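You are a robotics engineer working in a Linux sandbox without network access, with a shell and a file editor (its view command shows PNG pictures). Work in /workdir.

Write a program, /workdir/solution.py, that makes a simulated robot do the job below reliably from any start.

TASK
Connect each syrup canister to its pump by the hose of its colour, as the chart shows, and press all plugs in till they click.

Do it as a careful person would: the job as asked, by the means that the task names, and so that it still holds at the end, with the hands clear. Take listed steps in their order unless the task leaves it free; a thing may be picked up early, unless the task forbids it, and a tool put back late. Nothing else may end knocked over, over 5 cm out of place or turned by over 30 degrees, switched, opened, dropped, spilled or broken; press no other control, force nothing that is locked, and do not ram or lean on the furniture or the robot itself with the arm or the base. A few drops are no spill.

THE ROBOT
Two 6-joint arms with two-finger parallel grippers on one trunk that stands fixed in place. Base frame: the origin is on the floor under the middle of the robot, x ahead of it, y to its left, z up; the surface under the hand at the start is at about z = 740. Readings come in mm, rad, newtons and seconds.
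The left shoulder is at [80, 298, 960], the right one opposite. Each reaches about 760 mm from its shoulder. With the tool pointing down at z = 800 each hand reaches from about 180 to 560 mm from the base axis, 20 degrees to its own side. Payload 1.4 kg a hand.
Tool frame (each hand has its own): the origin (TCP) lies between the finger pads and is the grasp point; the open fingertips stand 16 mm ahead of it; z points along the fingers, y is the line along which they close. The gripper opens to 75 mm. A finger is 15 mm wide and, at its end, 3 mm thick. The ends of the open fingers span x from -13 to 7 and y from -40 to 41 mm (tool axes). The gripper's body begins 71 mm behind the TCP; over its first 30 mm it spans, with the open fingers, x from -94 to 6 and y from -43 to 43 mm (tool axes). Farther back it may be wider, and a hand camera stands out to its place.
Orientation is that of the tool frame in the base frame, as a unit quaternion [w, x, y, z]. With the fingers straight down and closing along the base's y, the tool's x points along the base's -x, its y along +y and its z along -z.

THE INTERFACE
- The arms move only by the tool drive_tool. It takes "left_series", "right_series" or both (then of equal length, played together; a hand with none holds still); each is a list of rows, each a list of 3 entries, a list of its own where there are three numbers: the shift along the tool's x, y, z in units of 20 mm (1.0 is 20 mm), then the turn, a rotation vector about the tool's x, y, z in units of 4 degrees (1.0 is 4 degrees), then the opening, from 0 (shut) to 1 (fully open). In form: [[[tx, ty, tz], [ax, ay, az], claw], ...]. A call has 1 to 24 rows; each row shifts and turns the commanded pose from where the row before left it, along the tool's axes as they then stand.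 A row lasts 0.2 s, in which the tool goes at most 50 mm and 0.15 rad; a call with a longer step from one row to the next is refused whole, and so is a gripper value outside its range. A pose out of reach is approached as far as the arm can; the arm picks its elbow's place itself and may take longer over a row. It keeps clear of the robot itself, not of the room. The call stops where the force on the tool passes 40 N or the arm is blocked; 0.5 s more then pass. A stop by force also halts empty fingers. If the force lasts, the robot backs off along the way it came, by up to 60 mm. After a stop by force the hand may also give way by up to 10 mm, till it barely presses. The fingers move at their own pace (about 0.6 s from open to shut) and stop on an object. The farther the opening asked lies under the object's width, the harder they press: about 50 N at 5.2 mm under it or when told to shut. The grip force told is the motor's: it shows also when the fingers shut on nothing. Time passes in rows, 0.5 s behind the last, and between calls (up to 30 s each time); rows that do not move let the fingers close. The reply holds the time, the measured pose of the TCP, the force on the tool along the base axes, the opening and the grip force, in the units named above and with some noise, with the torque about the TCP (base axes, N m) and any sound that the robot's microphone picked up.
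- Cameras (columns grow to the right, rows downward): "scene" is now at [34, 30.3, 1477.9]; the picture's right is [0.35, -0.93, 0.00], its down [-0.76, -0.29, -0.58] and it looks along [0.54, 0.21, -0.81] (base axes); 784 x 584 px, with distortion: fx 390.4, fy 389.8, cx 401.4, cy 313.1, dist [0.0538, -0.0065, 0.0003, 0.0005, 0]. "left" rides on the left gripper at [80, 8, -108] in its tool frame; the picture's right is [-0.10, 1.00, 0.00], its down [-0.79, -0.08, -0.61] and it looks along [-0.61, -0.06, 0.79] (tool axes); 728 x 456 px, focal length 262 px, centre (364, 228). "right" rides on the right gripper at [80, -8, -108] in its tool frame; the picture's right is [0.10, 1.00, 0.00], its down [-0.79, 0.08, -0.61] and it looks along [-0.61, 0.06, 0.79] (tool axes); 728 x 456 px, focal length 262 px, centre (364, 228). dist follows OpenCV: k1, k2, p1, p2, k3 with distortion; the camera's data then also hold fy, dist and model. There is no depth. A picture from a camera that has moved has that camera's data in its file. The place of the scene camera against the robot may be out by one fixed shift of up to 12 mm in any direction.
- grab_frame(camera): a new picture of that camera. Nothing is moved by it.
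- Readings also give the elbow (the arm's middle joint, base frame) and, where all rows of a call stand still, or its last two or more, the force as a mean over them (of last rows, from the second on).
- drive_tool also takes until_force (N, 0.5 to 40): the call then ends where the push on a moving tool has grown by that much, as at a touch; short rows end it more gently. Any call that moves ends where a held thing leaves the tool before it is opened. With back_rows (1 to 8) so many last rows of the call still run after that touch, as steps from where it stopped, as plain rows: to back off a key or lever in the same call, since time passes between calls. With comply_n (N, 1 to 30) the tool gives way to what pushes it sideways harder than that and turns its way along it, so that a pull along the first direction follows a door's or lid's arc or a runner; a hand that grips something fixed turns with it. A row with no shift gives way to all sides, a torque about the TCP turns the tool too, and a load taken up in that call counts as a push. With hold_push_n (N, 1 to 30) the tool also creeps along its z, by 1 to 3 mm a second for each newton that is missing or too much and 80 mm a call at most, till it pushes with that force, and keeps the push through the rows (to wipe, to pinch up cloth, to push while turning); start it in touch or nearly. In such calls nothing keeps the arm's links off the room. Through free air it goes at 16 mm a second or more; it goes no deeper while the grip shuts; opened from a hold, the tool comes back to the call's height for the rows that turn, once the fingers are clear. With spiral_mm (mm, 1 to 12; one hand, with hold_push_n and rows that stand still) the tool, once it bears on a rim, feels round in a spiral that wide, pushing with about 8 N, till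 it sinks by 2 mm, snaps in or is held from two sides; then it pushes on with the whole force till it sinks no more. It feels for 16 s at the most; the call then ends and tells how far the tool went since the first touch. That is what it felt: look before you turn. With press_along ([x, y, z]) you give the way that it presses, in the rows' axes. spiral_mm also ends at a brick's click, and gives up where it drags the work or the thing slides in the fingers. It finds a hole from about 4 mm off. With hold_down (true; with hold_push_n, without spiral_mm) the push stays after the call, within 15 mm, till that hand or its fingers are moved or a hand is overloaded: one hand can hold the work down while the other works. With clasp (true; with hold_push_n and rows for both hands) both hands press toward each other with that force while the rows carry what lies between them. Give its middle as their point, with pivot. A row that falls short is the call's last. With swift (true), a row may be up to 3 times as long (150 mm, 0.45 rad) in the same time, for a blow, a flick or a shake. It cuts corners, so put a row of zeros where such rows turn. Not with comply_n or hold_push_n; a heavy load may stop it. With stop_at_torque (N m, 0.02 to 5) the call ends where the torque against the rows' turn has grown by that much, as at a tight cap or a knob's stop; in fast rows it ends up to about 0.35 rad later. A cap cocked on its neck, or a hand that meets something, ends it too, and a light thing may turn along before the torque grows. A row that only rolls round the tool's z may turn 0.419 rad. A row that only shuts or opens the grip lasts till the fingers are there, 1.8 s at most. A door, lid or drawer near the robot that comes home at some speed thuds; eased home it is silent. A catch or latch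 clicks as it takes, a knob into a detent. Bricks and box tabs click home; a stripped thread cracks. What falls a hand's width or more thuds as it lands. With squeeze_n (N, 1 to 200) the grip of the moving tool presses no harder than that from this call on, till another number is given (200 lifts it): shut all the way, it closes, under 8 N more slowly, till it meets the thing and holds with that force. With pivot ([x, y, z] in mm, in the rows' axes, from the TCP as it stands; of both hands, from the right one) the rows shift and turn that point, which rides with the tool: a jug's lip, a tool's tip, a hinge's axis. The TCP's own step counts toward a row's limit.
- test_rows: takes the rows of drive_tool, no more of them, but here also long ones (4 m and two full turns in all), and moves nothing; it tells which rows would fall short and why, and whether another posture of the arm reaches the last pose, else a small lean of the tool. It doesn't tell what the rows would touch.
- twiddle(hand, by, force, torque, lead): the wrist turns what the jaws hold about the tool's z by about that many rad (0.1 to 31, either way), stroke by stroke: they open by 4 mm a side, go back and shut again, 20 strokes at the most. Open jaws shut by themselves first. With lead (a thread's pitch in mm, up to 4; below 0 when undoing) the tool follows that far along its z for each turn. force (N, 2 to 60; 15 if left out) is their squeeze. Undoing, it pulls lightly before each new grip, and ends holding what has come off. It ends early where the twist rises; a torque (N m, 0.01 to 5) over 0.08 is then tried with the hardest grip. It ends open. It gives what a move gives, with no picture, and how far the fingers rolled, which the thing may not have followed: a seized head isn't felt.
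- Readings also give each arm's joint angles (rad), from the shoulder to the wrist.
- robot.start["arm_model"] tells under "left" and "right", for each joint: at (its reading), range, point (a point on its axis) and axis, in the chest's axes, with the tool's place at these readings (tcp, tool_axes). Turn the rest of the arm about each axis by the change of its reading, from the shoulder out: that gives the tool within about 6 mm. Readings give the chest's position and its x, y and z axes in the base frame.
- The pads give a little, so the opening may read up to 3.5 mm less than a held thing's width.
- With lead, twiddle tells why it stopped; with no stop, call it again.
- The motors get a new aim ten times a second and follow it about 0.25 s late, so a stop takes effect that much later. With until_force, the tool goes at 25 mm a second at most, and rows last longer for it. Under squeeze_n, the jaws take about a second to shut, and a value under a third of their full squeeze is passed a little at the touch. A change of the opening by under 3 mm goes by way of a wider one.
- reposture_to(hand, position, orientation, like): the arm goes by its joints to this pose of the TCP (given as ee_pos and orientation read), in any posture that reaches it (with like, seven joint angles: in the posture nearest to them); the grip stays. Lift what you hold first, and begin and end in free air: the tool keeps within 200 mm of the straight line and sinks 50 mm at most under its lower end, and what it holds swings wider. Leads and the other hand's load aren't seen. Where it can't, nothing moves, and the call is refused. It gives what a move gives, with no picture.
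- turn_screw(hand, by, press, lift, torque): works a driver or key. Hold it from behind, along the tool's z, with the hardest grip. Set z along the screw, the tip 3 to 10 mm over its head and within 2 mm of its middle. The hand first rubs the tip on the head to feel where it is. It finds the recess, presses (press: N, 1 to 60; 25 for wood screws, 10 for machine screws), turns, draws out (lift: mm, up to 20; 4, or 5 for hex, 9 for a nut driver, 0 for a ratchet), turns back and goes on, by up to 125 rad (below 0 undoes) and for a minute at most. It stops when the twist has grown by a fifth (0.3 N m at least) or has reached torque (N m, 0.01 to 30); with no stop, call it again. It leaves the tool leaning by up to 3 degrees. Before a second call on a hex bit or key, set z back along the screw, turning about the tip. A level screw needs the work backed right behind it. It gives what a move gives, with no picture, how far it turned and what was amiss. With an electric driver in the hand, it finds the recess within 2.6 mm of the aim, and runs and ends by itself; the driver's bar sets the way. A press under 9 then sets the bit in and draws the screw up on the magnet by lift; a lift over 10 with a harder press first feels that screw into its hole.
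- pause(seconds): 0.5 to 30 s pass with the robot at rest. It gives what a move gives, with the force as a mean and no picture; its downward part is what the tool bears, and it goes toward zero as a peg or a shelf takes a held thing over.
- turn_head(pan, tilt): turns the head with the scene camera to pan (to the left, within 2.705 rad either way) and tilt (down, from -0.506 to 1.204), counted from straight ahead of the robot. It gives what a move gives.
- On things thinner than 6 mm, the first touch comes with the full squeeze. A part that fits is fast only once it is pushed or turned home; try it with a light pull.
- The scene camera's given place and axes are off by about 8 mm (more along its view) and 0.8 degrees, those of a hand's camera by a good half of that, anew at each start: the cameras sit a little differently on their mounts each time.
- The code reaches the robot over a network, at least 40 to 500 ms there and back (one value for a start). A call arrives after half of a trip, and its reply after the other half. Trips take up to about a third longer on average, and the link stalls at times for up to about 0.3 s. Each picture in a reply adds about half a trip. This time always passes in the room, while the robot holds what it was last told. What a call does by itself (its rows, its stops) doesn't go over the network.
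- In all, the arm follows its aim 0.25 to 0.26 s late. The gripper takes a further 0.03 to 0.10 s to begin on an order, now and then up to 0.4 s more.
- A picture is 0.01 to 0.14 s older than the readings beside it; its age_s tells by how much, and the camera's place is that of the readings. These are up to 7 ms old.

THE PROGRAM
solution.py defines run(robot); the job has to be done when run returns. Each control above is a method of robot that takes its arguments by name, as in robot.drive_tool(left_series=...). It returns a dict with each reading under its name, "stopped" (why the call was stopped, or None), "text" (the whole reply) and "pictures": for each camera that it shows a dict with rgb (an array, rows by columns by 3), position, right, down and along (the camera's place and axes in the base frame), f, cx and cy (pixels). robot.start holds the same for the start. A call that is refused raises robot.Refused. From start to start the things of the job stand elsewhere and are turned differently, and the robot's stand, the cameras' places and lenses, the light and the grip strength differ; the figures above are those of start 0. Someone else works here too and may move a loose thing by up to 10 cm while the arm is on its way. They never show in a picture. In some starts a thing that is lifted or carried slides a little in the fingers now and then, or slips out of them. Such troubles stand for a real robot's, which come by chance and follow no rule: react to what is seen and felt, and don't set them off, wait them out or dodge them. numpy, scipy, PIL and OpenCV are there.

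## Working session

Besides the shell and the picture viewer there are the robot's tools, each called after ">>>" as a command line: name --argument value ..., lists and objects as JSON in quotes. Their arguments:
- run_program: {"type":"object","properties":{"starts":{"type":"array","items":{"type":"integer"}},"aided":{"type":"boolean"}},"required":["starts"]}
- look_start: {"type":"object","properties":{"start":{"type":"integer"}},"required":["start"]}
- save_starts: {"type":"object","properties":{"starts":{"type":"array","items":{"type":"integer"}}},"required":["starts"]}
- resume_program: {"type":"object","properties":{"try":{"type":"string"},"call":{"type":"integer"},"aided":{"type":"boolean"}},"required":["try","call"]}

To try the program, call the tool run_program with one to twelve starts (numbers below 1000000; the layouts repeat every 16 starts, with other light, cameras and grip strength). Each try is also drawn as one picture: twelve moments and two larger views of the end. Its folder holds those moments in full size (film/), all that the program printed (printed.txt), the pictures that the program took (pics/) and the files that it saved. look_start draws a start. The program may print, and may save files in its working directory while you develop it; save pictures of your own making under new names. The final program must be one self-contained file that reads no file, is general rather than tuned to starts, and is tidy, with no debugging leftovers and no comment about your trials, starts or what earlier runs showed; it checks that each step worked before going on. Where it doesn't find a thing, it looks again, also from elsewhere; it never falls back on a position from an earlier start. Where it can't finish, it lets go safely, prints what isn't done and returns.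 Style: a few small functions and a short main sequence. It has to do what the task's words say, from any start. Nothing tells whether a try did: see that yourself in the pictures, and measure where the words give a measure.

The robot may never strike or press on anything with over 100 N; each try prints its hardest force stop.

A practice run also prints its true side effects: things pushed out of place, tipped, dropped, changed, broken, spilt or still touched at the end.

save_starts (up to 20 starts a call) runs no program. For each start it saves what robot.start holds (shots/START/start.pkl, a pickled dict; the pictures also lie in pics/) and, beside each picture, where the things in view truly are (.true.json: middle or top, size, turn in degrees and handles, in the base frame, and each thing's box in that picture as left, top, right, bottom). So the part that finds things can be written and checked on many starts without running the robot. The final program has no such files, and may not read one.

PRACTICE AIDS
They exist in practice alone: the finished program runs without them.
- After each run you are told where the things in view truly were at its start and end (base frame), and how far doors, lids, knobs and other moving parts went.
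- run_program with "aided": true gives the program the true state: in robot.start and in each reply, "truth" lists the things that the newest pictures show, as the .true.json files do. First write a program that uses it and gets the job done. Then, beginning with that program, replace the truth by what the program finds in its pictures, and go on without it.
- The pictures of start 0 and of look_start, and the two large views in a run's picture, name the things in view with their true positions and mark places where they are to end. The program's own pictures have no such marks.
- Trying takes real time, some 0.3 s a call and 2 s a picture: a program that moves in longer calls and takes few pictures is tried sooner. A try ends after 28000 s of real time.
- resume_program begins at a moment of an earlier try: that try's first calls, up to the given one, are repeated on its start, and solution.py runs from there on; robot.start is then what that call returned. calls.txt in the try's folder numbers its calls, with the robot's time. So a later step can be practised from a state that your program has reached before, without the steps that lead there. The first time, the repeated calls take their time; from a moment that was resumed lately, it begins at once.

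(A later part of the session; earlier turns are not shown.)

```bash
cd /workdir; cat dev/s4_planning.py
```

```text
from s3_vision import *

# ---------------------------------------------------------------- planning

# The robot's own plate and the feet of its arms, as boxes in the base frame.
ROBOT = np.array([[[-250, -445, 790], [169, 445, 848]],
                  [[0, 248, 848], [122, 352, 1005]], [[0, -352, 848], [122, -248, 1005]]])
FINGER = np.array([[4, 2, 14, 2], [-7, 2, 14, 2], [0, 6, -14, 6], [-33, 6, -17, 6], [-46, 8, -32, 8], [-3, 10, -42, 9],
                   [-31, 10, -45, 9], [-59, 10, -48, 9], [-72, 11, -63, 10], [-6, 12, -66, 12], [-85, 12, -79, 12]], float)
HAND = np.array([[-8, 30, -85, 14], [-8, -30, -85, 14], [-80, 30, -85, 14], [-80, -30, -85, 14],
                 [-44, 0, -115, 42], [-44, 0, -166, 40], [40, 0, -104, 15], [80, 0, -108, 22]], float)
FINGER_CORNERS = np.array([[6, 0, 16], [-9, 0, 16]])
HELD_OPENING, FULL_DEPTH, HOVER = 12.0, 5.7, 45.0

# Angles between the fingers and the pin, each with what speaks against it. A hose that has been handled stays bent,
# and fingers that slant over it would press on its hump and rock the plug back.
INSERTING_ANGLES = [(np.radians(a), c) for a, c in ((55, 0), (60, 0.5), (50, 0.5), (65, 2), (44, 1.5))]
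STEEP_ANGLES = [(np.radians(a), c) for a, c in ((75, 0), (70, 1), (65, 3), (60, 4.5), (55, 5))]
MOVING_ANGLES = [(np.radians(a), c) for a, c in ((90, 0), (75, 0), (105, 0), (60, 0.3), (120, 0.5),
                                                  (-90, 0), (-75, 0), (-105, 0), (-60, 0.5), (-120, 0.5))]
TWISTS = sorted(((skew / 18) ** 2 + abs(roll) / 80, np.radians(skew), np.radians(roll))
                for skew in (0, 10, -10, 20, -20, 30, -30) for roll in (0, 13, -13, 25, -25, 50, -50, 80, -80, 115, -115, 150, -150))

# The directions, from the doser's x axis, in which a hose may run from its first socket to its loose end.
COURSES = np.radians(np.arange(-175, 181, 5))

Hold = namedtuple("Hold", "cost place held q opening")
Plan = namedtuple("Plan", "cost side plug angle grasp goal seats")
NO_HOLD, NO_PLAN = Hold(np.inf, *[None] * 4), Plan(np.inf, *[None] * 6)


def cheapest(options, default=None):
    return min((o for o in options if o and o[0] < np.inf), key=lambda o: o[0], default=default)


def plug_in_hand(angle, depth=FULL_DEPTH):
    """A held plug's frame in the tool's: z runs along the pin, and x across it to the fingertips, depth beyond."""
    pin = np.array([np.sin(angle), 0, np.cos(angle)])
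    deep = np.sign(angle) * np.array([-pin[2], 0, pin[0]])
    return frame(pin, deep, pin * ((FINGER_CORNERS @ pin).max() - 3.2) + deep * ((FINGER_CORNERS @ deep).max() - depth))


def box_gaps(points, boxes):
    """How far each point is from the nearest box; negative inside."""
    beyond = np.maximum(boxes[:, 0] - points[:, None], points[:, None] - boxes[:, 1])
    return (np.linalg.norm(np.maximum(beyond, 0), axis=2) + np.minimum(beyond.max(2), 0)).min(1)


class Room:
    """What stands and lies round the arms."""

    def __init__(self, calibration):
        self.calibration, self.linkage = calibration, calibration.linkage
        self.outline, self.chart, self.bars = None, CANISTERS, None
        self.hoses, self.seated, self.loose_ends = {}, {}, {}
        self.unsure, self.snagged, self.bent = set(), set(), set()
        self.shunned, self.corrections = {side: [] for side in SIDES}, {colour: [] for colour in HUES}

    def map_out(self, scene):
        """Notes the table's edges and the chart's place; gives the chart's rows."""
        doser = self.calibration.doser
        self.outline, rows = find_table(scene, doser), chart_rows(scene, doser)
        self.chart, self.bars = chart_box(rows, doser, (-250, -250), (170, 72), 10), chart_box(rows, doser, (-73, -165), (73, 13), 10)
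        return rows

    def sort_colours(self, shot):
        sort_colours(shot, self.calibration.doser, self.outline, self.bars)
        return shot

    def socket(self, number):
        return apply(self.calibration.doser, MARKS[number])

    def ground(self, point):
        """The height of what a plug at a point lies on: the table or the doser's top."""
        on_top = box_gaps(apply(invert(self.calibration.doser), [point - 20 * UP]), HOUSING[None])[0] < 0
        return self.calibration.table + DOSER_HEIGHT * on_top

    def sockets_of(self, colour):
        return [number for number, own in self.seated.items() if own == colour]

    def arches(self):
        """Points along the hoses that rise from sockets, to their other socket or to their loose end."""
        points = [[0, 0, -1e4]]
        for colour in HUES:
            ends = [self.socket(number) + 30 * UP for number in self.sockets_of(colour)]
            ends += [self.loose_ends[colour]] if len(ends) == 1 and colour in self.loose_ends else []
            for t in np.linspace(0, np.pi, 12) if len(ends) == 2 else []:
                rise = max(135 - 0.35 * np.linalg.norm(ends[0] - ends[1]), 40)
                points.append((ends[0] + ends[1]) / 2 + (ends[0] - ends[1]) / 2 * np.cos(t) + UP * rise * np.sin(t))
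        return np.array(points)

    def thickets(self, carried=None):
        """Boxes in the doser's frame that hold whatever may rise from the sockets, but for the hose that is carried."""
        boxes = [HOUSING]
        for colour in set(self.seated.values()) - {carried}:
            ends = MARKS[self.sockets_of(colour)]
            low, high = ends.min(0), ends.max(0)
            if high[2] > 0:
                boxes.append([[-20, low[1] - 70, -1e3], [160, high[1] + 70, 155]])
            elif colour in self.loose_ends:
                line = np.linspace(low, apply(invert(self.calibration.doser), self.loose_ends[colour]), 10)[:7]
                boxes += [[[x - 30, y - 30, -1e3], [x + 30, y + 30, z + 85]] for x, y, z in line]
            else:
                boxes.append([[-150, low[1] - 200, -1e3], [50, low[1] + 200, 85]])
        return np.array(boxes)

    def tangle(self, side, q, thickets):
        """How deep the arm gets among the hoses in a posture."""
        centres, radii, _ = self.balls(side, q, 40)
        return max(0, 15 - (box_gaps(apply(invert(self.calibration.doser), centres), thickets) - radii).min())

    def balls(self, side, q, opening):
        """Balls that fill the fingers, the hand and the forearm; the first four are the fingertips."""
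        T, P, _ = self.linkage[side].chain(q)
        finger = FINGER + [0, opening / 2, 0, 0]
        hand = np.vstack([np.stack([finger, finger * [1, -1, 1, 1]], 1).reshape(-1, 4), HAND])
        wrist = apply(T, self.linkage[side].wrist)
        motor = wrist + 1.65 * (P[4] - wrist)
        rest = [motor, motor + 0.55 * (P[3] - wrist), P[3], (P[3] + P[2]) / 2]
        return np.vstack([apply(T, hand[:, :3]), *rest]), np.r_[hand[:, 3], 42, 42, 42, 38], P

    def leeway(self, side, q, opening, give=0.0):
        """How far the aim that brings about a posture is from one that the robot refuses, for it goes by its readings."""
        aim = q - self.calibration.joint_error(side, q) + give
        centres, radii, _ = self.balls(side, aim, opening)
        gaps = box_gaps(centres, ROBOT) - radii + np.where(np.arange(len(radii)) < 2 * len(FINGER), -3, 3)
        return gaps.min() if self.linkage[side].margin(aim) > 0 else -np.inf

    def strain(self, side, q, opening, wish=15.0, arches=None):
        """0 for a posture with room to spare, more for a tight one, and infinite for one that cannot be."""
        margin = self.linkage[side].margin(q)
        if margin < 0.04:
            return np.inf
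        centres, radii, P = self.balls(side, q, opening)
        plugs = [MARKS[number] + [[-7, -7, 0], [7, 7, 32]] for number in self.seated]
        own = box_gaps(centres, ROBOT)
        gaps = np.minimum(own, box_gaps(apply(invert(self.calibration.doser), centres),
                                        np.array([HOUSING, CANISTERS, RACK, self.chart] + plugs)))
        gaps[:-2] = np.minimum(gaps[:-2], distances(centres[:-2], np.linspace(P[1], P[2], 6)).min(1) - 42)
        gaps, heights = gaps - radii, centres[:, 2] - radii - self.calibration.table
        leeway = self.leeway(side, q, opening) if margin < 0.12 or (own - radii).min() < 45 else np.inf
        if gaps[4:].min() < 2 or gaps.min() < -1 or heights.min() < -3.5 or leeway < 2:
            return np.inf
        cost = 2 * max(0, 1 - margin / 0.3) ** 2 + (np.maximum(0, 1 - np.minimum(gaps, heights)[4:] / wish) ** 2).sum()
        cost += 5 * max(0, 1 - leeway / 16) + 3 * sum(abs(q - other).max() < 0.2 for other in self.shunned[side])
        if arches is not None:
            cost += 0.3 * np.clip(1 - (distances(centres, arches).min(1) - radii) / 30, 0, 2).sum()
        return cost

    def hides(self, point, eye):
        """Whether the doser or the robot is in the line of sight to a point."""
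        line = np.linspace(eye, point, 30)
        return (box_gaps(line, ROBOT).min() < 12
                or box_gaps(apply(invert(self.calibration.doser), line[:-1]), np.array([HOUSING, CANISTERS])).min() < 6)

    def confuses(self, point, eye):
        """Whether the canisters, with their colours, show behind a point."""
        line = point + np.outer(np.arange(0, 200, 10), unit(point - eye))
        line = apply(invert(self.calibration.doser), line[line[:, 2] > self.ground(point) - 20])
        return box_gaps(line, CANISTERS[None]).min(initial=np.inf) < 15

    def clutter(self, plug, colour):
        """How much other hoses and the table's edge speak against gripping a plug where it lies."""
        others = np.vstack([np.full((1, 3), 1e4)] + [p for c, p in self.hoses.items() if c != colour])
        along, _, aside = apply(invert(frame(np.cross(plug.pin, UP), plug.pin, plug.centre)), others).T
        nearest = np.hypot(np.maximum(abs(along + 8) - 16, 0), aside).min()
        return 8 * np.clip(1.5 - nearest / 16, 0, 1) + max(0, 2 - room_on_table(self.outline, plug.centre) / 25) ** 2

    def bend(self, plug, colour):
        """Whether a hose that lies free curves to the left (1) or to the right (-1) as seen from before its plug."""
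        points = apply(invert(lying(plug)), self.hoses[colour])
        return -1 if points[np.linalg.norm(points, axis=1) < 130, 1].sum() > 0 else 1

    def course(self, socket):
        """The direction, from the doser's x axis, in which the hose of a seated plug runs to its far end."""
        points = apply(invert(self.calibration.doser), self.hoses[self.seated[socket]])[:, :2] - MARKS[socket, :2]
        x, y = np.median(sorted([[0, 1], *points[np.linalg.norm(points, axis=1) < 300]], key=np.linalg.norm)[-60:], axis=0)
        return np.arctan2(y, x)

    def peril(self, point):
        """How much speaks against a hose's end at a point: the table's edge, and the robot's plate that hides it."""
        return max(0, 3 - room_on_table(self.outline, point) / 20) ** 2 + max(0, ROBOT[0, 1, 0] + 45 - point[0]) / 8

    def crowding(self, points):
        """How near a hose at these points is to the doser, the chart, the robot, the table's edge and the end of reach."""
        things = box_gaps(apply(invert(self.calibration.doser), points), np.array([HOUSING, CANISTERS, self.chart]))
        reach = 620 - distances(points, np.array([linkage.base for linkage in self.linkage.values()])).min(1)
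        gaps = [things, box_gaps(points + 70 * UP, ROBOT), room_on_table(self.outline, points), reach]
        return np.exp(-np.array(gaps) / 50).sum(0).mean()

    def sweep(self, side, a, keys, b):
        """Postures that lead from a through the keys to b, with the TCP going straight from each to the next."""
        linkage, path = self.linkage[side], [a]
        keys = [linkage.key(a), *keys, linkage.key(b)]
        for u, v in zip(keys, keys[1:]):
            for key in np.linspace(u, v, int(max(np.linalg.norm((v - u)[:3]) / 35, abs(v - u)[3:].max() / 0.25)) + 2)[1:]:
                path.append(linkage.reach(path[-1], key))
                if path[-1] is None:
                    return None
        return path + [b]

    def rated(self, side, path, opening, cost=0.0, carried=None):
        """A path with its cost."""
        if path is None:
            return None
        thickets = self.thickets(carried)
        for q in path[1:-1]:
            cost += 0.15 + self.strain(side, q, opening, 45) / 3 + self.tangle(side, q, thickets) / (30 if carried else 8)
            if cost == np.inf:
                return None
        return cost, path

    def route(self, side, a, b, opening):
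        """A free way for the empty hand: direct, or up, round the arm's foot and down."""
        linkage = self.linkage[side]
        keys = np.linspace(linkage.key(a), linkage.key(b), 5)
        x, y = (keys[[0, -1], :2] - linkage.base[:2]).T
        bearings, radii = np.linspace(*np.arctan2(y, x), 5), np.linspace(*np.hypot(x, y), 5)
        paths = [list(np.linspace(a, b, int(abs(a - b).max() / 0.08) + 2))]
        for height, limits in itertools.product((130, 200, 270, 330), ((0, 1e3), (340, 480))):
            out = np.r_[radii[0], np.clip(radii[1:-1], *limits), radii[-1]]
            round_ = linkage.base[:2] + (out * [np.cos(bearings), np.sin(bearings)]).T
            paths.append(self.sweep(side, a, np.c_[round_, np.maximum(keys[:, 2], self.calibration.table + height), keys[:, 3:]], b))
        best = cheapest(self.rated(side, path, opening) for path in paths)


def upward(tool):
    """The steepest way up that keeps a plug midway between the fingers."""
    return unit(UP - tool[:3, 1] * tool[2, 1])


def hold(room, side, held, place, opening, cost=0.0, arches=None):
    """How the hand would hold a plug at a place; it must also be able to come down to it."""
    tool, linkage = place @ invert(held), room.linkage[side]
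    q = linkage.solve(tool)
    cost += room.strain(side, q, opening, arches=arches)
    for height, wider in ((HOVER, 12), (30, 6), (15, 0)):
        if cost < np.inf:
            cost += room.strain(side, linkage.solve(shifted(tool, height * upward(tool))), opening + wider) / 5
    return Hold(cost, place, held, q, opening)


def hover_tool(hold_):
    return shifted(hold_.place @ invert(hold_.held), HOVER * upward(hold_.place))


def lying(plug, skew=0.0, roll=0.0):
    """The frame in which to grip a plug from above. Skew fingers squeeze it forward, so they take it farther ahead."""
    pin = turn(skew * UP) @ plug.pin
    return frame(pin, -UP, plug.centre + 6 * (pin - plug.pin) + 5 * abs(skew) * pin) @ pose(turn(roll * UP), np.zeros(3))


def plan_grasp(room, side, plug, angle, twists=TWISTS):
    """The best way to take a plug. A hand that leans aside reaches less deep, for one finger meets the table first.
    Over a plug that stands, it opens wide to pass the hose."""
    ground = room.ground(plug.centre)
    best, height = NO_HOLD, max(plug.centre[2] - ground, 6.5) - 2.5 * (ground > room.calibration.table)
    for cost, skew, roll in twists:
        if cost >= best.cost:
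            break
        place = lying(plug, skew, roll)
< truncated lines 263-267 >
...           cost + more + 0.4 * (FULL_DEPTH - depth) * (1 + FULL_DEPTH - depth))], best)
    return best


def plan_seats(room, side, socket, angle):
    """For each bearing of the hand that allows it, how to hold a plug in a socket and to press it."""
    arches, ahead, held, seats = room.arches(), room.calibration.doser[:3, 0], plug_in_hand(angle), {}
    for bearing in np.radians(np.arange(-100, 101, 10)):
        place = frame(-UP, turn(bearing * UP) @ ahead, room.socket(socket) + GRIP_FRONT * UP)
        seat = hold(room, side, held, place, 26, bearing ** 2 / 2, arches)
        if seat.cost < np.inf:
            leeway = min(room.leeway(side, seat.q, HELD_OPENING, room.linkage[side].give(seat.q, held, f)) for f in (5, 10, 22))
            if leeway > 8:
                seats[bearing] = seat._replace(cost=seat.cost + max(0, 18 - leeway) / 3)
    return seats


class Planner:
    """Plans how a plug of a colour gets into the first of its open sockets: straight away, or by way of a stage,
    which is a better place on the table. The anchor is the socket in which the hose's other end sits."""

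    def __init__(self, room, colour, sockets):
        self.room, self.colour, self.doser = room, colour, room.calibration.doser
        self.socket, self.last = sockets[0], sockets[-1]
        self.anchor = next(map(room.socket, room.sockets_of(colour)), None)
        self.onward = Planner(room, colour, sockets[1:]) if sockets[1:] else None
        self.seats = functools.cache(lambda side, angle: plan_seats(room, side, self.socket, angle))

    def seat(self, side, angle, bend=0):
        """The best seat. A hand that is turned against a hose's bend would fling its loose end toward the canisters."""
        return cheapest((seat._replace(cost=seat.cost + 3 * max(0, -bend * bearing - 0.15) ** 2)
                         for bearing, seat in self.seats(side, angle).items()), NO_HOLD)

    def direct(self, plug, sides, only=None):
        best, humped = NO_PLAN, self.colour in self.room.bent and plug.pin[2] > -0.4
        bend = self.room.bend(plug, self.colour) if self.onward else 0
        for side, (angle, cost) in itertools.product(sides, STEEP_ANGLES if humped else INSERTING_ANGLES):
            seat = self.seat(side, angle, bend) if only in (None, angle) else NO_HOLD
            if cost + seat.cost < best.cost:
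                grasp = plan_grasp(self.room, side, plug, angle)
                plan = Plan(cost + seat.cost + grasp.cost, side, plug, angle, grasp, seat._replace(held=grasp.held), True)
                best = cheapest([best, plan], best)
        return best

    def ease(self, plug, twists):
        """A quick figure for the cost of taking a plug from a place to the socket."""
        best = np.inf
        for (angle, cost), side in itertools.product(INSERTING_ANGLES[::3], SIDES):
            cost += self.seat(side, angle).cost
            if cost < best:
                best = min(best, cost + plan_grasp(self.room, side, plug, angle, twists).cost)
        return best

    def sprung(self, course, distance=262, dip=0.8):
        """The loose plug of a hose that is in its first socket: the hose's spring takes it out till it stands on its pin."""
        root = self.room.socket(self.socket) if self.anchor is None else self.anchor
        yaw, height = turn_vector(self.doser[:3, :3])[2] + course, self.room.calibration.table + resting_height(dip)
        return Plug(root * [1, 1, 0] + distance * heading(yaw) + height * UP, pin_direction(yaw, dip), 1)

    def second_ends(self):
        """For each course, the cost of taking the second plug from there."""
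        costs = np.where(abs(COURSES) < np.pi / 2, 8.0, 12.0)
        for k in np.nonzero(abs(abs(COURSES) - 2) < 0.45)[0]:
            plug = self.sprung(COURSES[k])
            costs[k] = min(min((self.onward or self).ease(plug, TWISTS[:11]), 7) + self.room.peril(plug.centre), 12)
        return costs

    def prospect(self, course, spread):
        """The cost of the second plug if its hose comes to take about this course."""
        return np.average(self.second_ends, weights=np.exp((np.cos(COURSES - course) - 1) * 2 / spread ** 2))

    def free_stages(self):
        """Places before the doser with some room to spare, also for the hose behind the plug."""
        for x, y, yaw in itertools.product((-110, -135, -160), np.arange(-330, 331, 30), np.radians(np.arange(90, 271, 22.5))):
            centre = np.array([x, y, 6.5 - DOSER_HEIGHT])
            hose = centre - np.outer([90, 180, 270], heading(yaw))
            cost = 2 * (box_gaps(hose, np.array([HOUSING, CANISTERS])).min() < 30)
            cost += max(0, 2 - room_on_table(self.room.outline, apply(self.doser, hose[-1])) / 70) ** 2
            if cost < 4:
                plug = Plug(apply(self.doser, centre), self.doser[:3, :3] @ heading(yaw), 1)
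                yield cost + self.ease(plug._replace(centre=plug.centre + 14 * self.doser[:3, 0]), TWISTS[:1]), plug

    def tethered_stages(self):
        """Places round the anchor at which the hose's spring leaves the plug be."""
        for course, (dip, cost) in itertools.product(COURSES[self.second_ends < 7], ((0.8, 0), (0.4, 0.5), (0, 1))):
            yield cost + self.prospect(course, 0.12), self.sprung(course, 240, dip)

    def stages(self):
        """Places from which a plug is easily taken, best first."""
        stages = self.free_stages() if self.anchor is None else self.tethered_stages()
        return sorted(((cost + self.room.clutter(plug, self.colour) / 2, plug) for cost, plug in stages if cost < np.inf), key=lambda s: s[0])

    def staging(self, side, plug, angle, grasp, cost=0.0, best=NO_PLAN):
        """The plan that lays a plug down at a stage, if it is better than the best so far."""
        for ease, stage in self.stages:
            if cost + grasp.cost + ease >= best.cost:
                break
            distance = np.linalg.norm(stage.centre - plug.centre)
            if distance > 20 or stage.pin @ plug.pin < 0.9:
                goal = hold(self.room, side, grasp.held, lying(stage), 26, 0 if self.anchor is None else distance / 150)
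                best = cheapest([best, Plan(cost + grasp.cost + ease + goal.cost, side, plug, angle, grasp, goal, False)], best)
        return best

    def best(self, plug, sides=SIDES):
        best = self.direct(plug, sides)
        for side, (angle, cost) in itertools.product(sides, MOVING_ANGLES + INSERTING_ANGLES[2::2]):
            if 5.5 + cost < best.cost:
                best = self.staging(side, plug, angle, plan_grasp(self.room, side, plug, angle), 5 + cost, best)
        return best

    def revised(self, plan, plug):
        """The plan for a plug that is now known better; it keeps its angle if that still does."""
        same = self.direct(plug, [plan.side], plan.angle) if plan.seats else NO_PLAN
        return same if same.cost < plan.cost + 0.5 else self.best(plug, [plan.side])

    def pulling(self, socket, course, seats):
        """The plan that takes a plug out of a socket, and lays it down or seats it again. It is then turned so that
        its hose, which keeps its bend, swings from its course to a better one."""
        best, plug = NO_PLAN, Plug(self.room.socket(socket) + GRIP_FRONT * UP, -UP, 1)
        for side, (angle, cost) in itertools.product(SIDES, INSERTING_ANGLES):
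            grasps = plan_seats(self.room, side, socket, angle)
            if not seats:
                best = self.staging(side, plug, angle, cheapest(grasps.values(), NO_HOLD), cost, best)
                continue
            for (before, grasp), (after, goal) in itertools.product(grasps.items(), self.seats(side, angle).items()):
                more = abs(after - before) + (self.prospect(course + after - before, 0.2) if self.onward else 0)
                best = cheapest([best, Plan(cost + grasp.cost + goal.cost + more, side, plug, angle, grasp, goal, True)], best)
        return best

    def dragging(self, eye):
        """The plan that takes a hose by a stretch that lies on the table, and draws it out into the open."""
        best, room, points = NO_PLAN, self.room, self.room.hoses[self.colour]
        lying_free = [s for s in stretches(points) if s.quality > 0.6 and not room.hides(s.centre, eye)]
        shifts = sorted(((15 * room.crowding(points + 100 * heading(way)), way) for way in COURSES[::4] if lying_free))[:6]
        for stretch, side, (angle, cost) in itertools.product(lying_free, SIDES, MOVING_ANGLES):
            cost += room.clutter(stretch, self.colour) + np.linalg.norm(stretch.centre - points.mean(0)) / 50
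            grasp = hold(room, side, plug_in_hand(angle, 4), lying(stretch), 40, cost)
            for crowding, way in shifts:
                if grasp.cost + crowding < best.cost:
                    goal = hold(room, side, grasp.held, shifted(grasp.place, 100 * heading(way)), 26)
                    best = cheapest([best, Plan(grasp.cost + crowding + goal.cost, side, stretch, angle, grasp, goal, False)], best)
        return best

    def landings(self, bend, bearing=0.0):
        """Where the loose end may be laid down before the first plug is seated, each with its cost: on the side to which
        the hose curves. The end then strays, the more so the farther the hand's bearing turns the hose toward it."""
        for x, y in ((-100, 210), (-115, 190), (-130, 170), (-145, 150), (-160, 130), (-175, 110)):
            course = np.arctan2(y + 50, x + 35) - 0.15 + 0.3 * max(0, bend * bearing)
            yield self.prospect(bend * course, 0.2), self.room.socket(self.socket) + self.doser[:3, :3] @ [x, bend * y, -45], -bend * self.doser[:3, 1]

    def outlook(self, plug):
        """The cost of the second end, if this plug is the first."""
        return cheapest(self.landings(self.room.bend(plug, self.colour)))[0] if self.onward else 0

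    def trails(self, plan, a, b, bend):
        """Ways that lift a loose hose clear of the table and lay it out behind the held plug."""
        linkage, table, place = self.room.linkage[plan.side], self.room.calibration.table, plan.goal.place
        start, end = linkage.key(a), linkage.key(b)
        x, y, _ = apply(invert(self.doser), start[:3])
        front, pin = apply(self.doser, [min(x, -150), y, 0]), (linkage.tool(a) @ plan.grasp.held)[:3, 2]
        bearing = np.arctan2(*(place[:3, 0] @ self.doser[:3, :3])[1::-1])
        landings = self.landings(bend, bearing) if plan.seats else [(c, apply(place, -s * UP), place[:3, 2]) for c, s in ((0, 230), (2, 160))]
        for (cost, spot, way), height, share in itertools.product(landings, (280, 240, 200), (1, 0.6)):
            keys = [linkage.key_for(frame(direction, -UP, np.r_[point[:2], table + height]) @ invert(plan.grasp.held))
                    for direction, point in ((pin + 0.8 * way, front), (share * way + (1 - share) * pin, spot + 100 * way))]
            over = linkage.reach(b, keys[1])
            if over is not None:
                short = np.linalg.norm(linkage.key(over)[:3] - keys[1][:3])
                astray = 1 - unit((linkage.tool(over) @ plan.grasp.held)[:3, 2] * [1, 1, 0]) @ way
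                over_hand = max(0, -unit(spot - place[:3, 3]) @ place[:3, 0] - 0.7)
                halfway = (keys[1] + end) / 2
                if plan.seats:
                    halfway[:2] += 0.2 * (keys[1] - end)[:2]
                halfway[2] = max(halfway[2] - 30, end[2] + 30)
                yield cost + (280 - height) / 20 + 3 * astray + short / 15 + 8 * over_hand, keys + [halfway]

    def swings(self, plan, a, b):
        """Ways that do not stretch a hose whose other end is connected."""
        start, end = (self.room.linkage[plan.side].key(q) for q in (a, b))
        for pull, height in itertools.product((0.15, 0.35, 0.5), (215, 235) if plan.seats else (80, 130, 180)):
            keys = np.array([start, end])
            keys[0, :2] += pull * (self.anchor - start[:3])[:2]
            keys[:, 2] = np.maximum(keys[:, 2], min(start[2] + 20, self.room.calibration.table + 215))
            keys[:, 2] = np.maximum(keys[:, 2], self.room.calibration.table + height)
            yield max(0, distances(keys[:, :3], self.anchor[None] + 30 * UP).max() - 215) / 10, keys

    def hoists(self, plan, a, b):
        """Ways that lift a plug from its socket till its hose hangs free, turn it there, and let it down before the doser."""
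        start, end = (self.room.linkage[plan.side].key(q) for q in (a, b))
        for height, out, aside in itertools.product((340, 280, 220, 160), (110, 80, 50, 0), (0, 50, -50)):
            keys = np.array([start, end, end])
            keys[1:, :3] += self.doser[:3, :3] @ [-out, aside, 0]
            keys[:, 2] = np.maximum(keys[:, 2], self.room.calibration.table + np.minimum(height, [height, height, 190]))
            yield (340 - height) / 30 + (110 - out) / 25 + abs(aside) / 100, keys

    def unhook(self, side, a):
        """A way that draws a hose up from between the canisters, where it may be caught, and brings it forward."""
        linkage, over = self.room.linkage[side], self.room.socket(self.last)
        start, front = linkage.key(a), over - 240 * self.doser[:3, 0]
        for height, bearing in itertools.product(self.room.calibration.table + np.array([430, 390, 350]), (0, -0.6, 0.6)):
            tool = frame(turn(bearing * UP) @ (over - linkage.base) * [1, 1, 0] - 200 * UP, -UP, np.r_[over[:2], height])
            keys = [start + [0, 0, 150, 0, 0, 0], linkage.key_for(tool), linkage.key_for(pose(tool[:3, :3], np.r_[front[:2], height]))]
            end = linkage.reach(a, keys[-1])
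            if end is not None and self.room.rated(side, self.room.sweep(side, a, keys[:-1], end), HELD_OPENING):
                return self.room.sweep(side, a, keys[:-1], end)
        return [a]

    def carry(self, plan, a, bend):
        """The way of the held plug from the posture a to the hover over its goal."""
        b = self.room.linkage[plan.side].solve(hover_tool(plan.goal))
        best, above = (np.inf, None, None), self.room.linkage[plan.side].key(b) + [0, 0, 45, 0, 0, 0]
        if self.anchor is not None:
            ways = list(self.swings(plan, a, b))
        else:
            ways = list(self.hoists(plan, a, b) if plan.seats and not bend else self.trails(plan, a, b, bend))
        for cost, keys in sorted(ways + [(cost + 1.5, [*keys, above]) for cost, keys in ways], key=lambda o: o[0]):
            if 2 * cost + 5 < best[0]:
                rated = self.room.rated(plan.side, self.room.sweep(plan.side, a, keys, b), HELD_OPENING, 2 * cost, self.colour)
                best = cheapest([best, rated and (*rated, keys)], best)
        log('landing', bend, best[1] and (best[2][min(1, len(best[2]) - 2 + (self.anchor is None))][:3] - plan.goal.place[:3, 3]).round(), round(best[0], 1))  #dev
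        return best[1] if best[1] or plan.seats else self.room.route(plan.side, a, b, HELD_OPENING)
```

```bash
cd /workdir; ls runs/037_start5027/pics | grep scene | tr '\n' ' '; python3 dev/ev.py 037_start5027 | grep -v "probes [1-4] F[0-9]* OK$" | cut -c1-220 | head -80
```

```text
000_scene.json 000_scene.png 007_scene.json 007_scene.png 009_scene.json 009_scene.png 056_scene.json 056_scene.png 069_scene.json 069_scene.png 1008_scene.json 1008_scene.png 101_scene.json 101_scene.png 1027_scene.json 1027_scene.png 1046_scene.json 1046_scene.png 1065_scene.json 1065_scene.png 1084_scene.json 1084_scene.png 126_scene.json 126_scene.png 164_scene.json 164_scene.png 222_scene.json 222_scene.png 256_scene.json 256_scene.png 275_scene.json 275_scene.png 297_scene.json 297_scene.png 329_scene.json 329_scene.png 354_scene.json 354_scene.png 364_scene.json 364_scene.png 398_scene.json 398_scene.png 464_scene.json 464_scene.png 487_scene.json 487_scene.png 502_scene.json 502_scene.png 526_scene.json 526_scene.png 551_scene.json 551_scene.png 577_scene.json 577_scene.png 600_scene.json 600_scene.png 650_scene.json 650_scene.png 680_scene.json 680_scene.png 705_scene.json 705_scene.png 732_scene.json 732_scene.png 779_scene.json 779_scene.png 819_scene.json 819_scene.png 820_scene.json 820_scene.png 838_scene.json 838_scene.png 856_scene.json 856_scene.png 875_scene.json 875_scene.png 894_scene.json 894_scene.png 913_scene.json 913_scene.png 932_scene.json 932_scene.png 951_scene.json 951_scene.png 970_scene.json 970_scene.png 989_scene.json 989_scene.png ===== 037_start5027
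 -> the chart's coloured bars are not all seen
287s p134 purple 11 [438 -15 753] yaw -97 dip 37 q 0.80 direct left a65 2.6 g 0.6 roll 20 dir 1 o12.1 h151 m2 out-0.5 probes 5 F13 OK
453s p218 orange 7 [569 614 753] yaw 63 dip 36 q 0.86 direct left a55 1.3 g 1.1 roll -38 dir -29 o0.3  -> the left hand has missed the plug
523s p246 orange 7  -> the left hand cannot take the orange plug as it lies
602s p272 orange 7  -> no orange plug lies where one was expected
 UNPLUG orange 0 50 Plan(direct left a55 cost 2.6 g 0.4 open 26 roll  -> !! drive_tool None ['heard: pop']
680s p310 orange 7  -> no orange plug lies where one was expected
701s p320 orange 7 [274 652 751] yaw 135 dip 28 q 0.88 direct left a55 0.2 g 0.0 roll -0 dir -29 o11.9 h335 m3 out9.75  -> the plug does not click
 SHORT [0.35 0.06 2.41 0.56 1.85 1.43] [0.37 0.07 2.42 0.58 1.73 1.  -> the left arm fell 26 mm short
 UNPLUG orange 0 -109 Plan(direct left a55 cost 1.7 g 0.0 open 26 ro  -> !! drive_tool None ['heard: pop']
h383 m2 out-1.75  -> the plug does not click
 -> the orange plug is laid down again
939s p438 yellow 6 [240 491 756] yaw 164 dip 52 q 0.87 direct left a55 0.0 g 0.0 roll 0 dir 1 o4.1  -> the left hand has missed the plug
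 UNPLUG blue 5 104 Plan(direct left a55 cost 3.4 g 0.0 open 26 roll  -> !! drive_tool None ['heard: pop']
h579 m0 out1.0  -> the plug does not click
 -> the blue plug is laid down again
1407s p645 blue 10  -> no blue plug lies where one was expected
1487s p670 blue 10 UNPLUG blue 5 -106 Plan(direct right a55 cost 2.0 g 0.0 open 26 rol  -> !! drive_tool None ['heard: pop']
 DRAG orange None None  -> neither the orange hose nor a plug of it is seen within reach
 DRAG orange None None DRAG orange None None DRAG orange None None DRAG orange None None DRAG orange None None DRAG orange None None DRAG orange None None DRAG orange None None DRAG orange None None DRAG orange None None
```

```bash
cd /workdir; python3 - <<'E'
from PIL import Image, ImageDraw
ns=[164,222,297,354,364,398,464,1084]
W=Image.new('RGB',(784*2,584*2))
for k,g in enumerate([ns[:4],ns[4:]]):
    W=Image.new('RGB',(784*2,584*2))
    for i,n in enumerate(g):
        im=Image.open(f'runs/037_start5027/pics/{n:03d}_scene.png').convert('RGB')
        ImageDraw.Draw(im).text((5,5),str(n),fill=(255,0,0))
        W.paste(im,(784*(i%2),584*(i//2)))
    W.save(f'/tmp/m{k}.png')
E
```

```text
(no output)
```

View /tmp/m0.png

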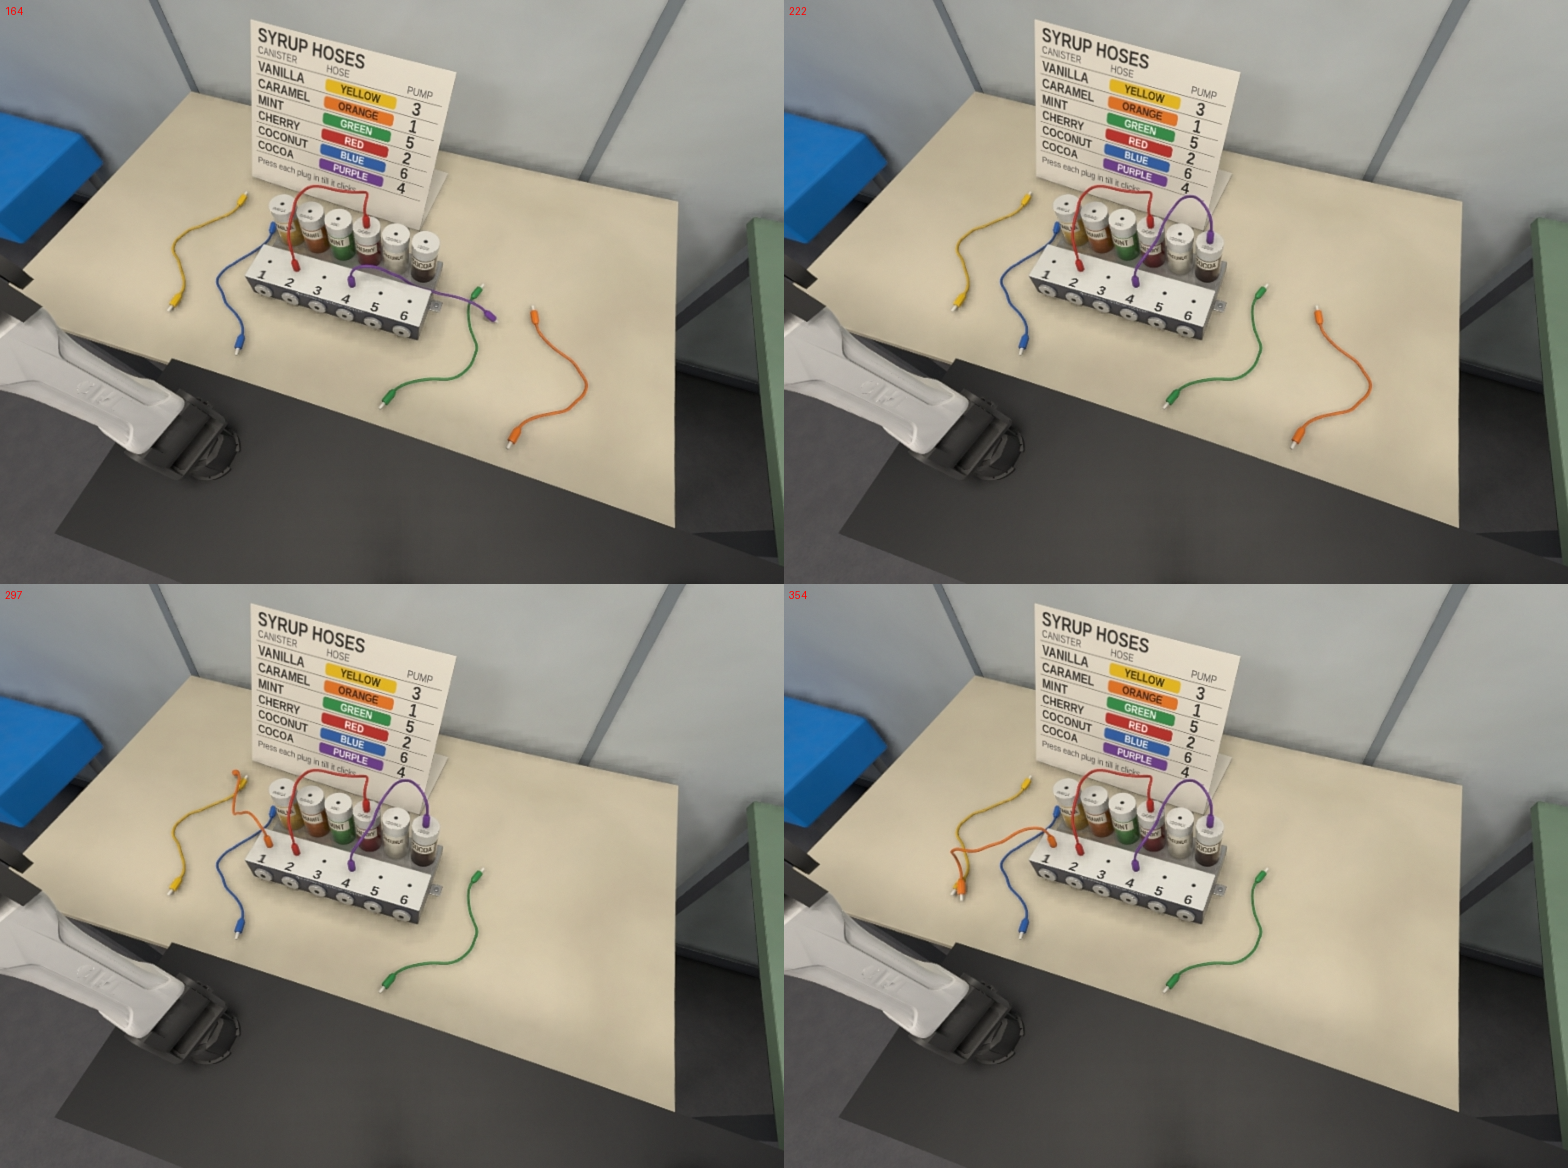

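View /tmp/m1.png

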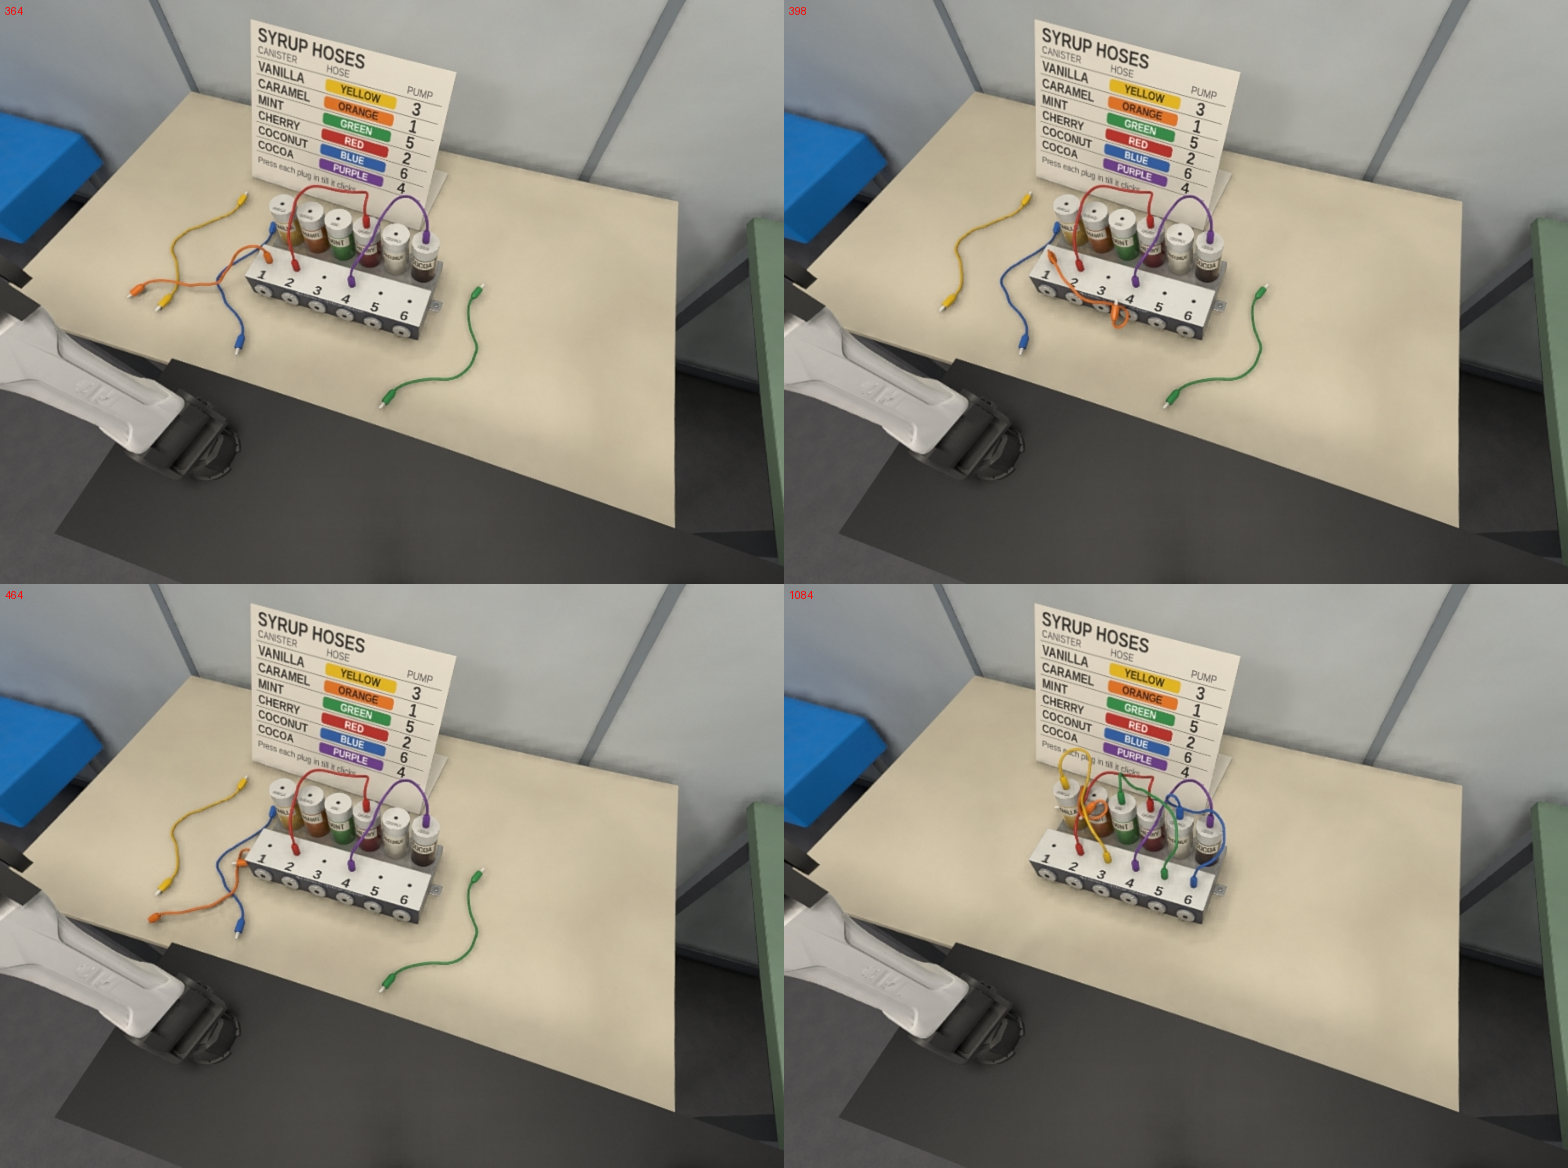

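```bash
cd /workdir; python3 - <<'E'
from PIL import Image, ImageDraw
ns=[464,487,502,526,551,577,600,650,680]
W=Image.new('RGB',(520*3,400*3))
for i,n in enumerate(ns):
    im=Image.open(f'runs/037_start5027/pics/{n:03d}_scene.png').convert('RGB').crop((110,130,500,430)).resize((520,400),Image.LANCZOS)
    ImageDraw.Draw(im).text((5,5),str(n),fill=(255,0,0))
    W.paste(im,(520*(i%3),400*(i//3)))
W.save(f'/tmp/m0.png')
E
grep -n "survey\|CHOSEN\|candidate\|SEATED\|landing" runs/037_start5027/log.txt | awk -F: '$1>0' | cut -c1-230 | sed -n 75,130p
```

```text
209:  722 c333 p324 landing -1 [-151.  172.  104.] 7.4
220:  743 c347 p335 landing 0 [188. 162. 198.] 19.9
223:  757 c353 p353 survey {1: 'red', 9: 'red', 3: 'purple', 11: 'purple', 0: 'orange'} set()
224:  757 c353 p353 candidate orange Plug([344.  325.7 782.5] yaw 102 dip -1 q 0.64) None 0.0 0
229:  834 c381 p369 landing 0 [-122.    1.  272.] 3.8
247:  872 c409 p383 landing 0 [122. -49. 290.] 7.5
249:  890 c416 p416 survey {1: 'red', 9: 'red', 3: 'purple', 11: 'purple'} set()
250:  890 c416 p416 candidate green Plug([491.1  23.8 745.8] yaw -17 dip -1 q 0.87) Plan(STAGE left a-75 cost 5.6 g 0.0 open 22 roll -0 s 0.0 goal [263. -26.] dir -157) 0.0 2.4
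251:  890 c416 p416 candidate green Plug([227.8 119.3 745.7] yaw 158 dip 1 q 0.87) Plan(direct right a55 cost 1.1 g 1.0 open 26 roll 0 s 0.0 goal [396. 191.] dir 11) 0.0 3.1
252:  890 c416 p416 candidate yellow Plug([558.4 582.4 745.9] yaw 1 dip -1 q 0.88) Plan(direct left a55 cost 5.0 g 4.7 open 34 roll 0 s 0.2 goal [395. 303.] dir 11) 0.0 0.4
253:  890 c416 p416 candidate yellow Plug([270.6 593.  745.6] yaw 170 dip 0 q 0.86) Plan(direct left a55 cost 0.6 g 0.5 open 22 roll 0 s 0.1 goal [395. 303.] dir 21) 0.0 0.3
254:  890 c416 p416 CHOSEN yellow 2 Plan(direct left a55 cost 0.6 g 0.5 open 22 roll 0 s 0.1 goal [395. 303.] dir 21)
259:  903 c420 p420 landing 1 [-146.   60.  225.] 13.7
262:  913 c426 p420 landing 1 [-146.   60.  225.] 13.8
268:  931 c434 p429 SEATED yellow 2
269:  939 c438 p438 survey {1: 'red', 9: 'red', 3: 'purple', 11: 'purple', 2: 'yellow'} set()
270:  939 c438 p438 candidate yellow Plug([241.8 500.2 745.6] yaw -158 dip 2 q 0.85) Plan(direct left a55 cost 0.3 g 0.3 open 22 roll 0 s 0.0 goal [485. 416.] dir 1) 6.6 0
271:  939 c438 p438 candidate yellow Plug([356.5 472.  745.5] yaw 123 dip -0 q 0.72) Plan(STAGE left a-105 cost 8.9 g 0.1 open 22 roll 0 s 3.1 goal [315.  77.] dir -109) 8.0 0
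272:  939 c438 p438 candidate yellow Plug([336.7 440.3 792.9] yaw 123 dip -0 q 0.67) Plan(direct left a60 cost 3.4 g 2.9 open 30 roll -50 s 0.0 goal [485. 416.] dir 1) 2.3 0
273:  939 c438 p438 CHOSEN yellow 6 Plan(direct left a55 cost 0.3 g 0.3 open 22 roll 0 s 0.0 goal [485. 416.] dir 1)
278:  948 c442 p442 landing -1 [-169.  -19.  104.] 6.5
282:  964 c453 p453 survey {1: 'red', 9: 'red', 3: 'purple', 11: 'purple', 2: 'yellow'} set()
283:  964 c453 p453 candidate yellow Plug([218.9 505.6 745.6] yaw -173 dip 2 q 0.83) Plan(direct left a55 cost 0.3 g 0.3 open 22 roll 0 s 0.0 goal [485. 416.] dir 1) 8.0 0
284:  964 c453 p453 candidate yellow Plug([320.4 468.6 745.5] yaw -26 dip 1 q 0.46) Plan(direct left a55 cost 0.4 g 0.4 open 22 roll 0 s 0.0 goal [485. 416.] dir 1) 8.0 0
285:  964 c453 p453 CHOSEN yellow 6 Plan(direct left a55 cost 0.3 g 0.3 open 22 roll 0 s 0.0 goal [485. 416.] dir 1)
292:  978 c459 p459 landing -1 [-178.  -15.  104.] 6.4
295:  985 c464 p459 landing -1 [-180.  -14.  104.] 6.3
303: 1000 c473 p466 SEATED yellow 6
304: 1008 c477 p477 survey {1: 'red', 9: 'red', 3: 'purple', 11: 'purple', 2: 'yellow', 6: 'yellow'} set()
305: 1008 c477 p477 candidate green Plug([491.1  23.8 745.6] yaw -18 dip -1 q 0.86) Plan(direct right a55 cost 4.4 g 4.4 open 22 roll 13 s 0.0 goal [396. 191.] dir 11) 0.0 2.7
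306: 1008 c477 p477 candidate green Plug([227.8 119.3 745.5] yaw 158 dip 1 q 0.86) Plan(direct right a55 cost 1.0 g 1.0 open 26 roll 0 s 0.0 goal [396. 191.] dir 11) 0.0 3.4
307: 1008 c477 p477 candidate blue Plug([238.7 413.4 745.6] yaw -166 dip 1 q 0.83) Plan(direct left a55 cost 3.5 g 3.5 open 34 roll 0 s 0.0 goal [396. 135.] dir 1) 0.0 2.9
308: 1008 c477 p477 CHOSEN green 4 Plan(direct right a55 cost 1.0 g 1.0 open 26 roll 0 s 0.0 goal [396. 191.] dir 11)
313: 1026 c481 p481 landing -1 [-144.  -62.  225.] 17.2
316: 1034 c487 p481 landing -1 [-144.  -62.  225.] 17.3
323: 1051 c496 p490 SEATED green 4
324: 1062 c501 p501 survey {1: 'red', 9: 'red', 3: 'purple', 11: 'purple', 2: 'yellow', 6: 'yellow', 4: 'green'} set()
325: 1062 c501 p501 candidate green Plug([346.5 -64.8 745.4] yaw -135 dip 1 q 0.83) Plan(direct left a55 cost 2.4 g 0.4 open 22 roll 0 s 2.0 goal [486. 304.] dir 11) 0.0 0
326: 1062 c501 p501 CHOSEN green 8 Plan(direct left a55 cost 2.4 g 0.4 open 22 roll 0 s 2.0 goal [486. 304.] dir 11)
331: 1078 c506 p506 landing 1 [-129. -272.  104.] 10.4
334: 1086 c512 p506 landing 1 [-121. -236.  104.] 10.5
343: 1107 c523 p514 SEATED green 8
344: 1115 c527 p527 survey {1: 'red', 9: 'red', 3: 'purple', 11: 'purple', 2: 'yellow', 6: 'yellow', 4: 'green', 8: 'green'} set()
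345: 1115 c527 p527 candidate blue Plug([238.7 413.4 745.5] yaw -166 dip 1 q 0.83) Plan(direct left a55 cost 3.5 g 3.5 open 34 roll -0 s 0.0 goal [397. 135.] dir 1) 0.0 3.0
346: 1115 c527 p527 CHOSEN blue 5 Plan(direct left a55 cost 3.5 g 3.5 open 34 roll -0 s 0.0 goal [397. 135.] dir 1)
351: 1126 c531 p531 landing 1 [-160.   39.  225.] 18.0
354: 1136 c538 p531 landing 1 [-160.   39.  225.] 17.9
360: 1154 c546 p541 SEATED blue 5
361: 1162 c550 p550 survey {1: 'red', 9: 'red', 3: 'purple', 11: 'purple', 2: 'yellow', 6: 'yellow', 4: 'green', 8: 'green', 5: 'blue'} set()
366: 1241 c577 p566 landing 0 [-123.   -1.  273.] 3.9
377: 1265 c592 p579 landing 0 [ 49. 122. 290.] 12.0
379: 1284 c599 p599 survey {1: 'red', 9: 'red', 3: 'purple', 11: 'purple', 2: 'yellow', 6: 'yellow', 4: 'green', 8: 'green'} set()
380: 1293 c603 p601 candidate blue Plug([188.3 639.8 745.6] yaw 106 dip -1 q 0.87) Plan(direct left a70 cost 2.9 g 1.9 open 30 roll 0 s 0.0 goal [397. 135.] dir 1) 1.4 2.0
381: 1293 c603 p601 CHOSEN blue 5 Plan(direct left a70 cost 2.9 g 1.9 open 30 roll 0 s 0.0 goal [397. 135.] dir 1)
386: 1304 c607 p607 landing -1 [-144.  -59.  225.] 18.0
389: 1318 c616 p607 landing -1 [-144.  -59.  225.] 18.1
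```

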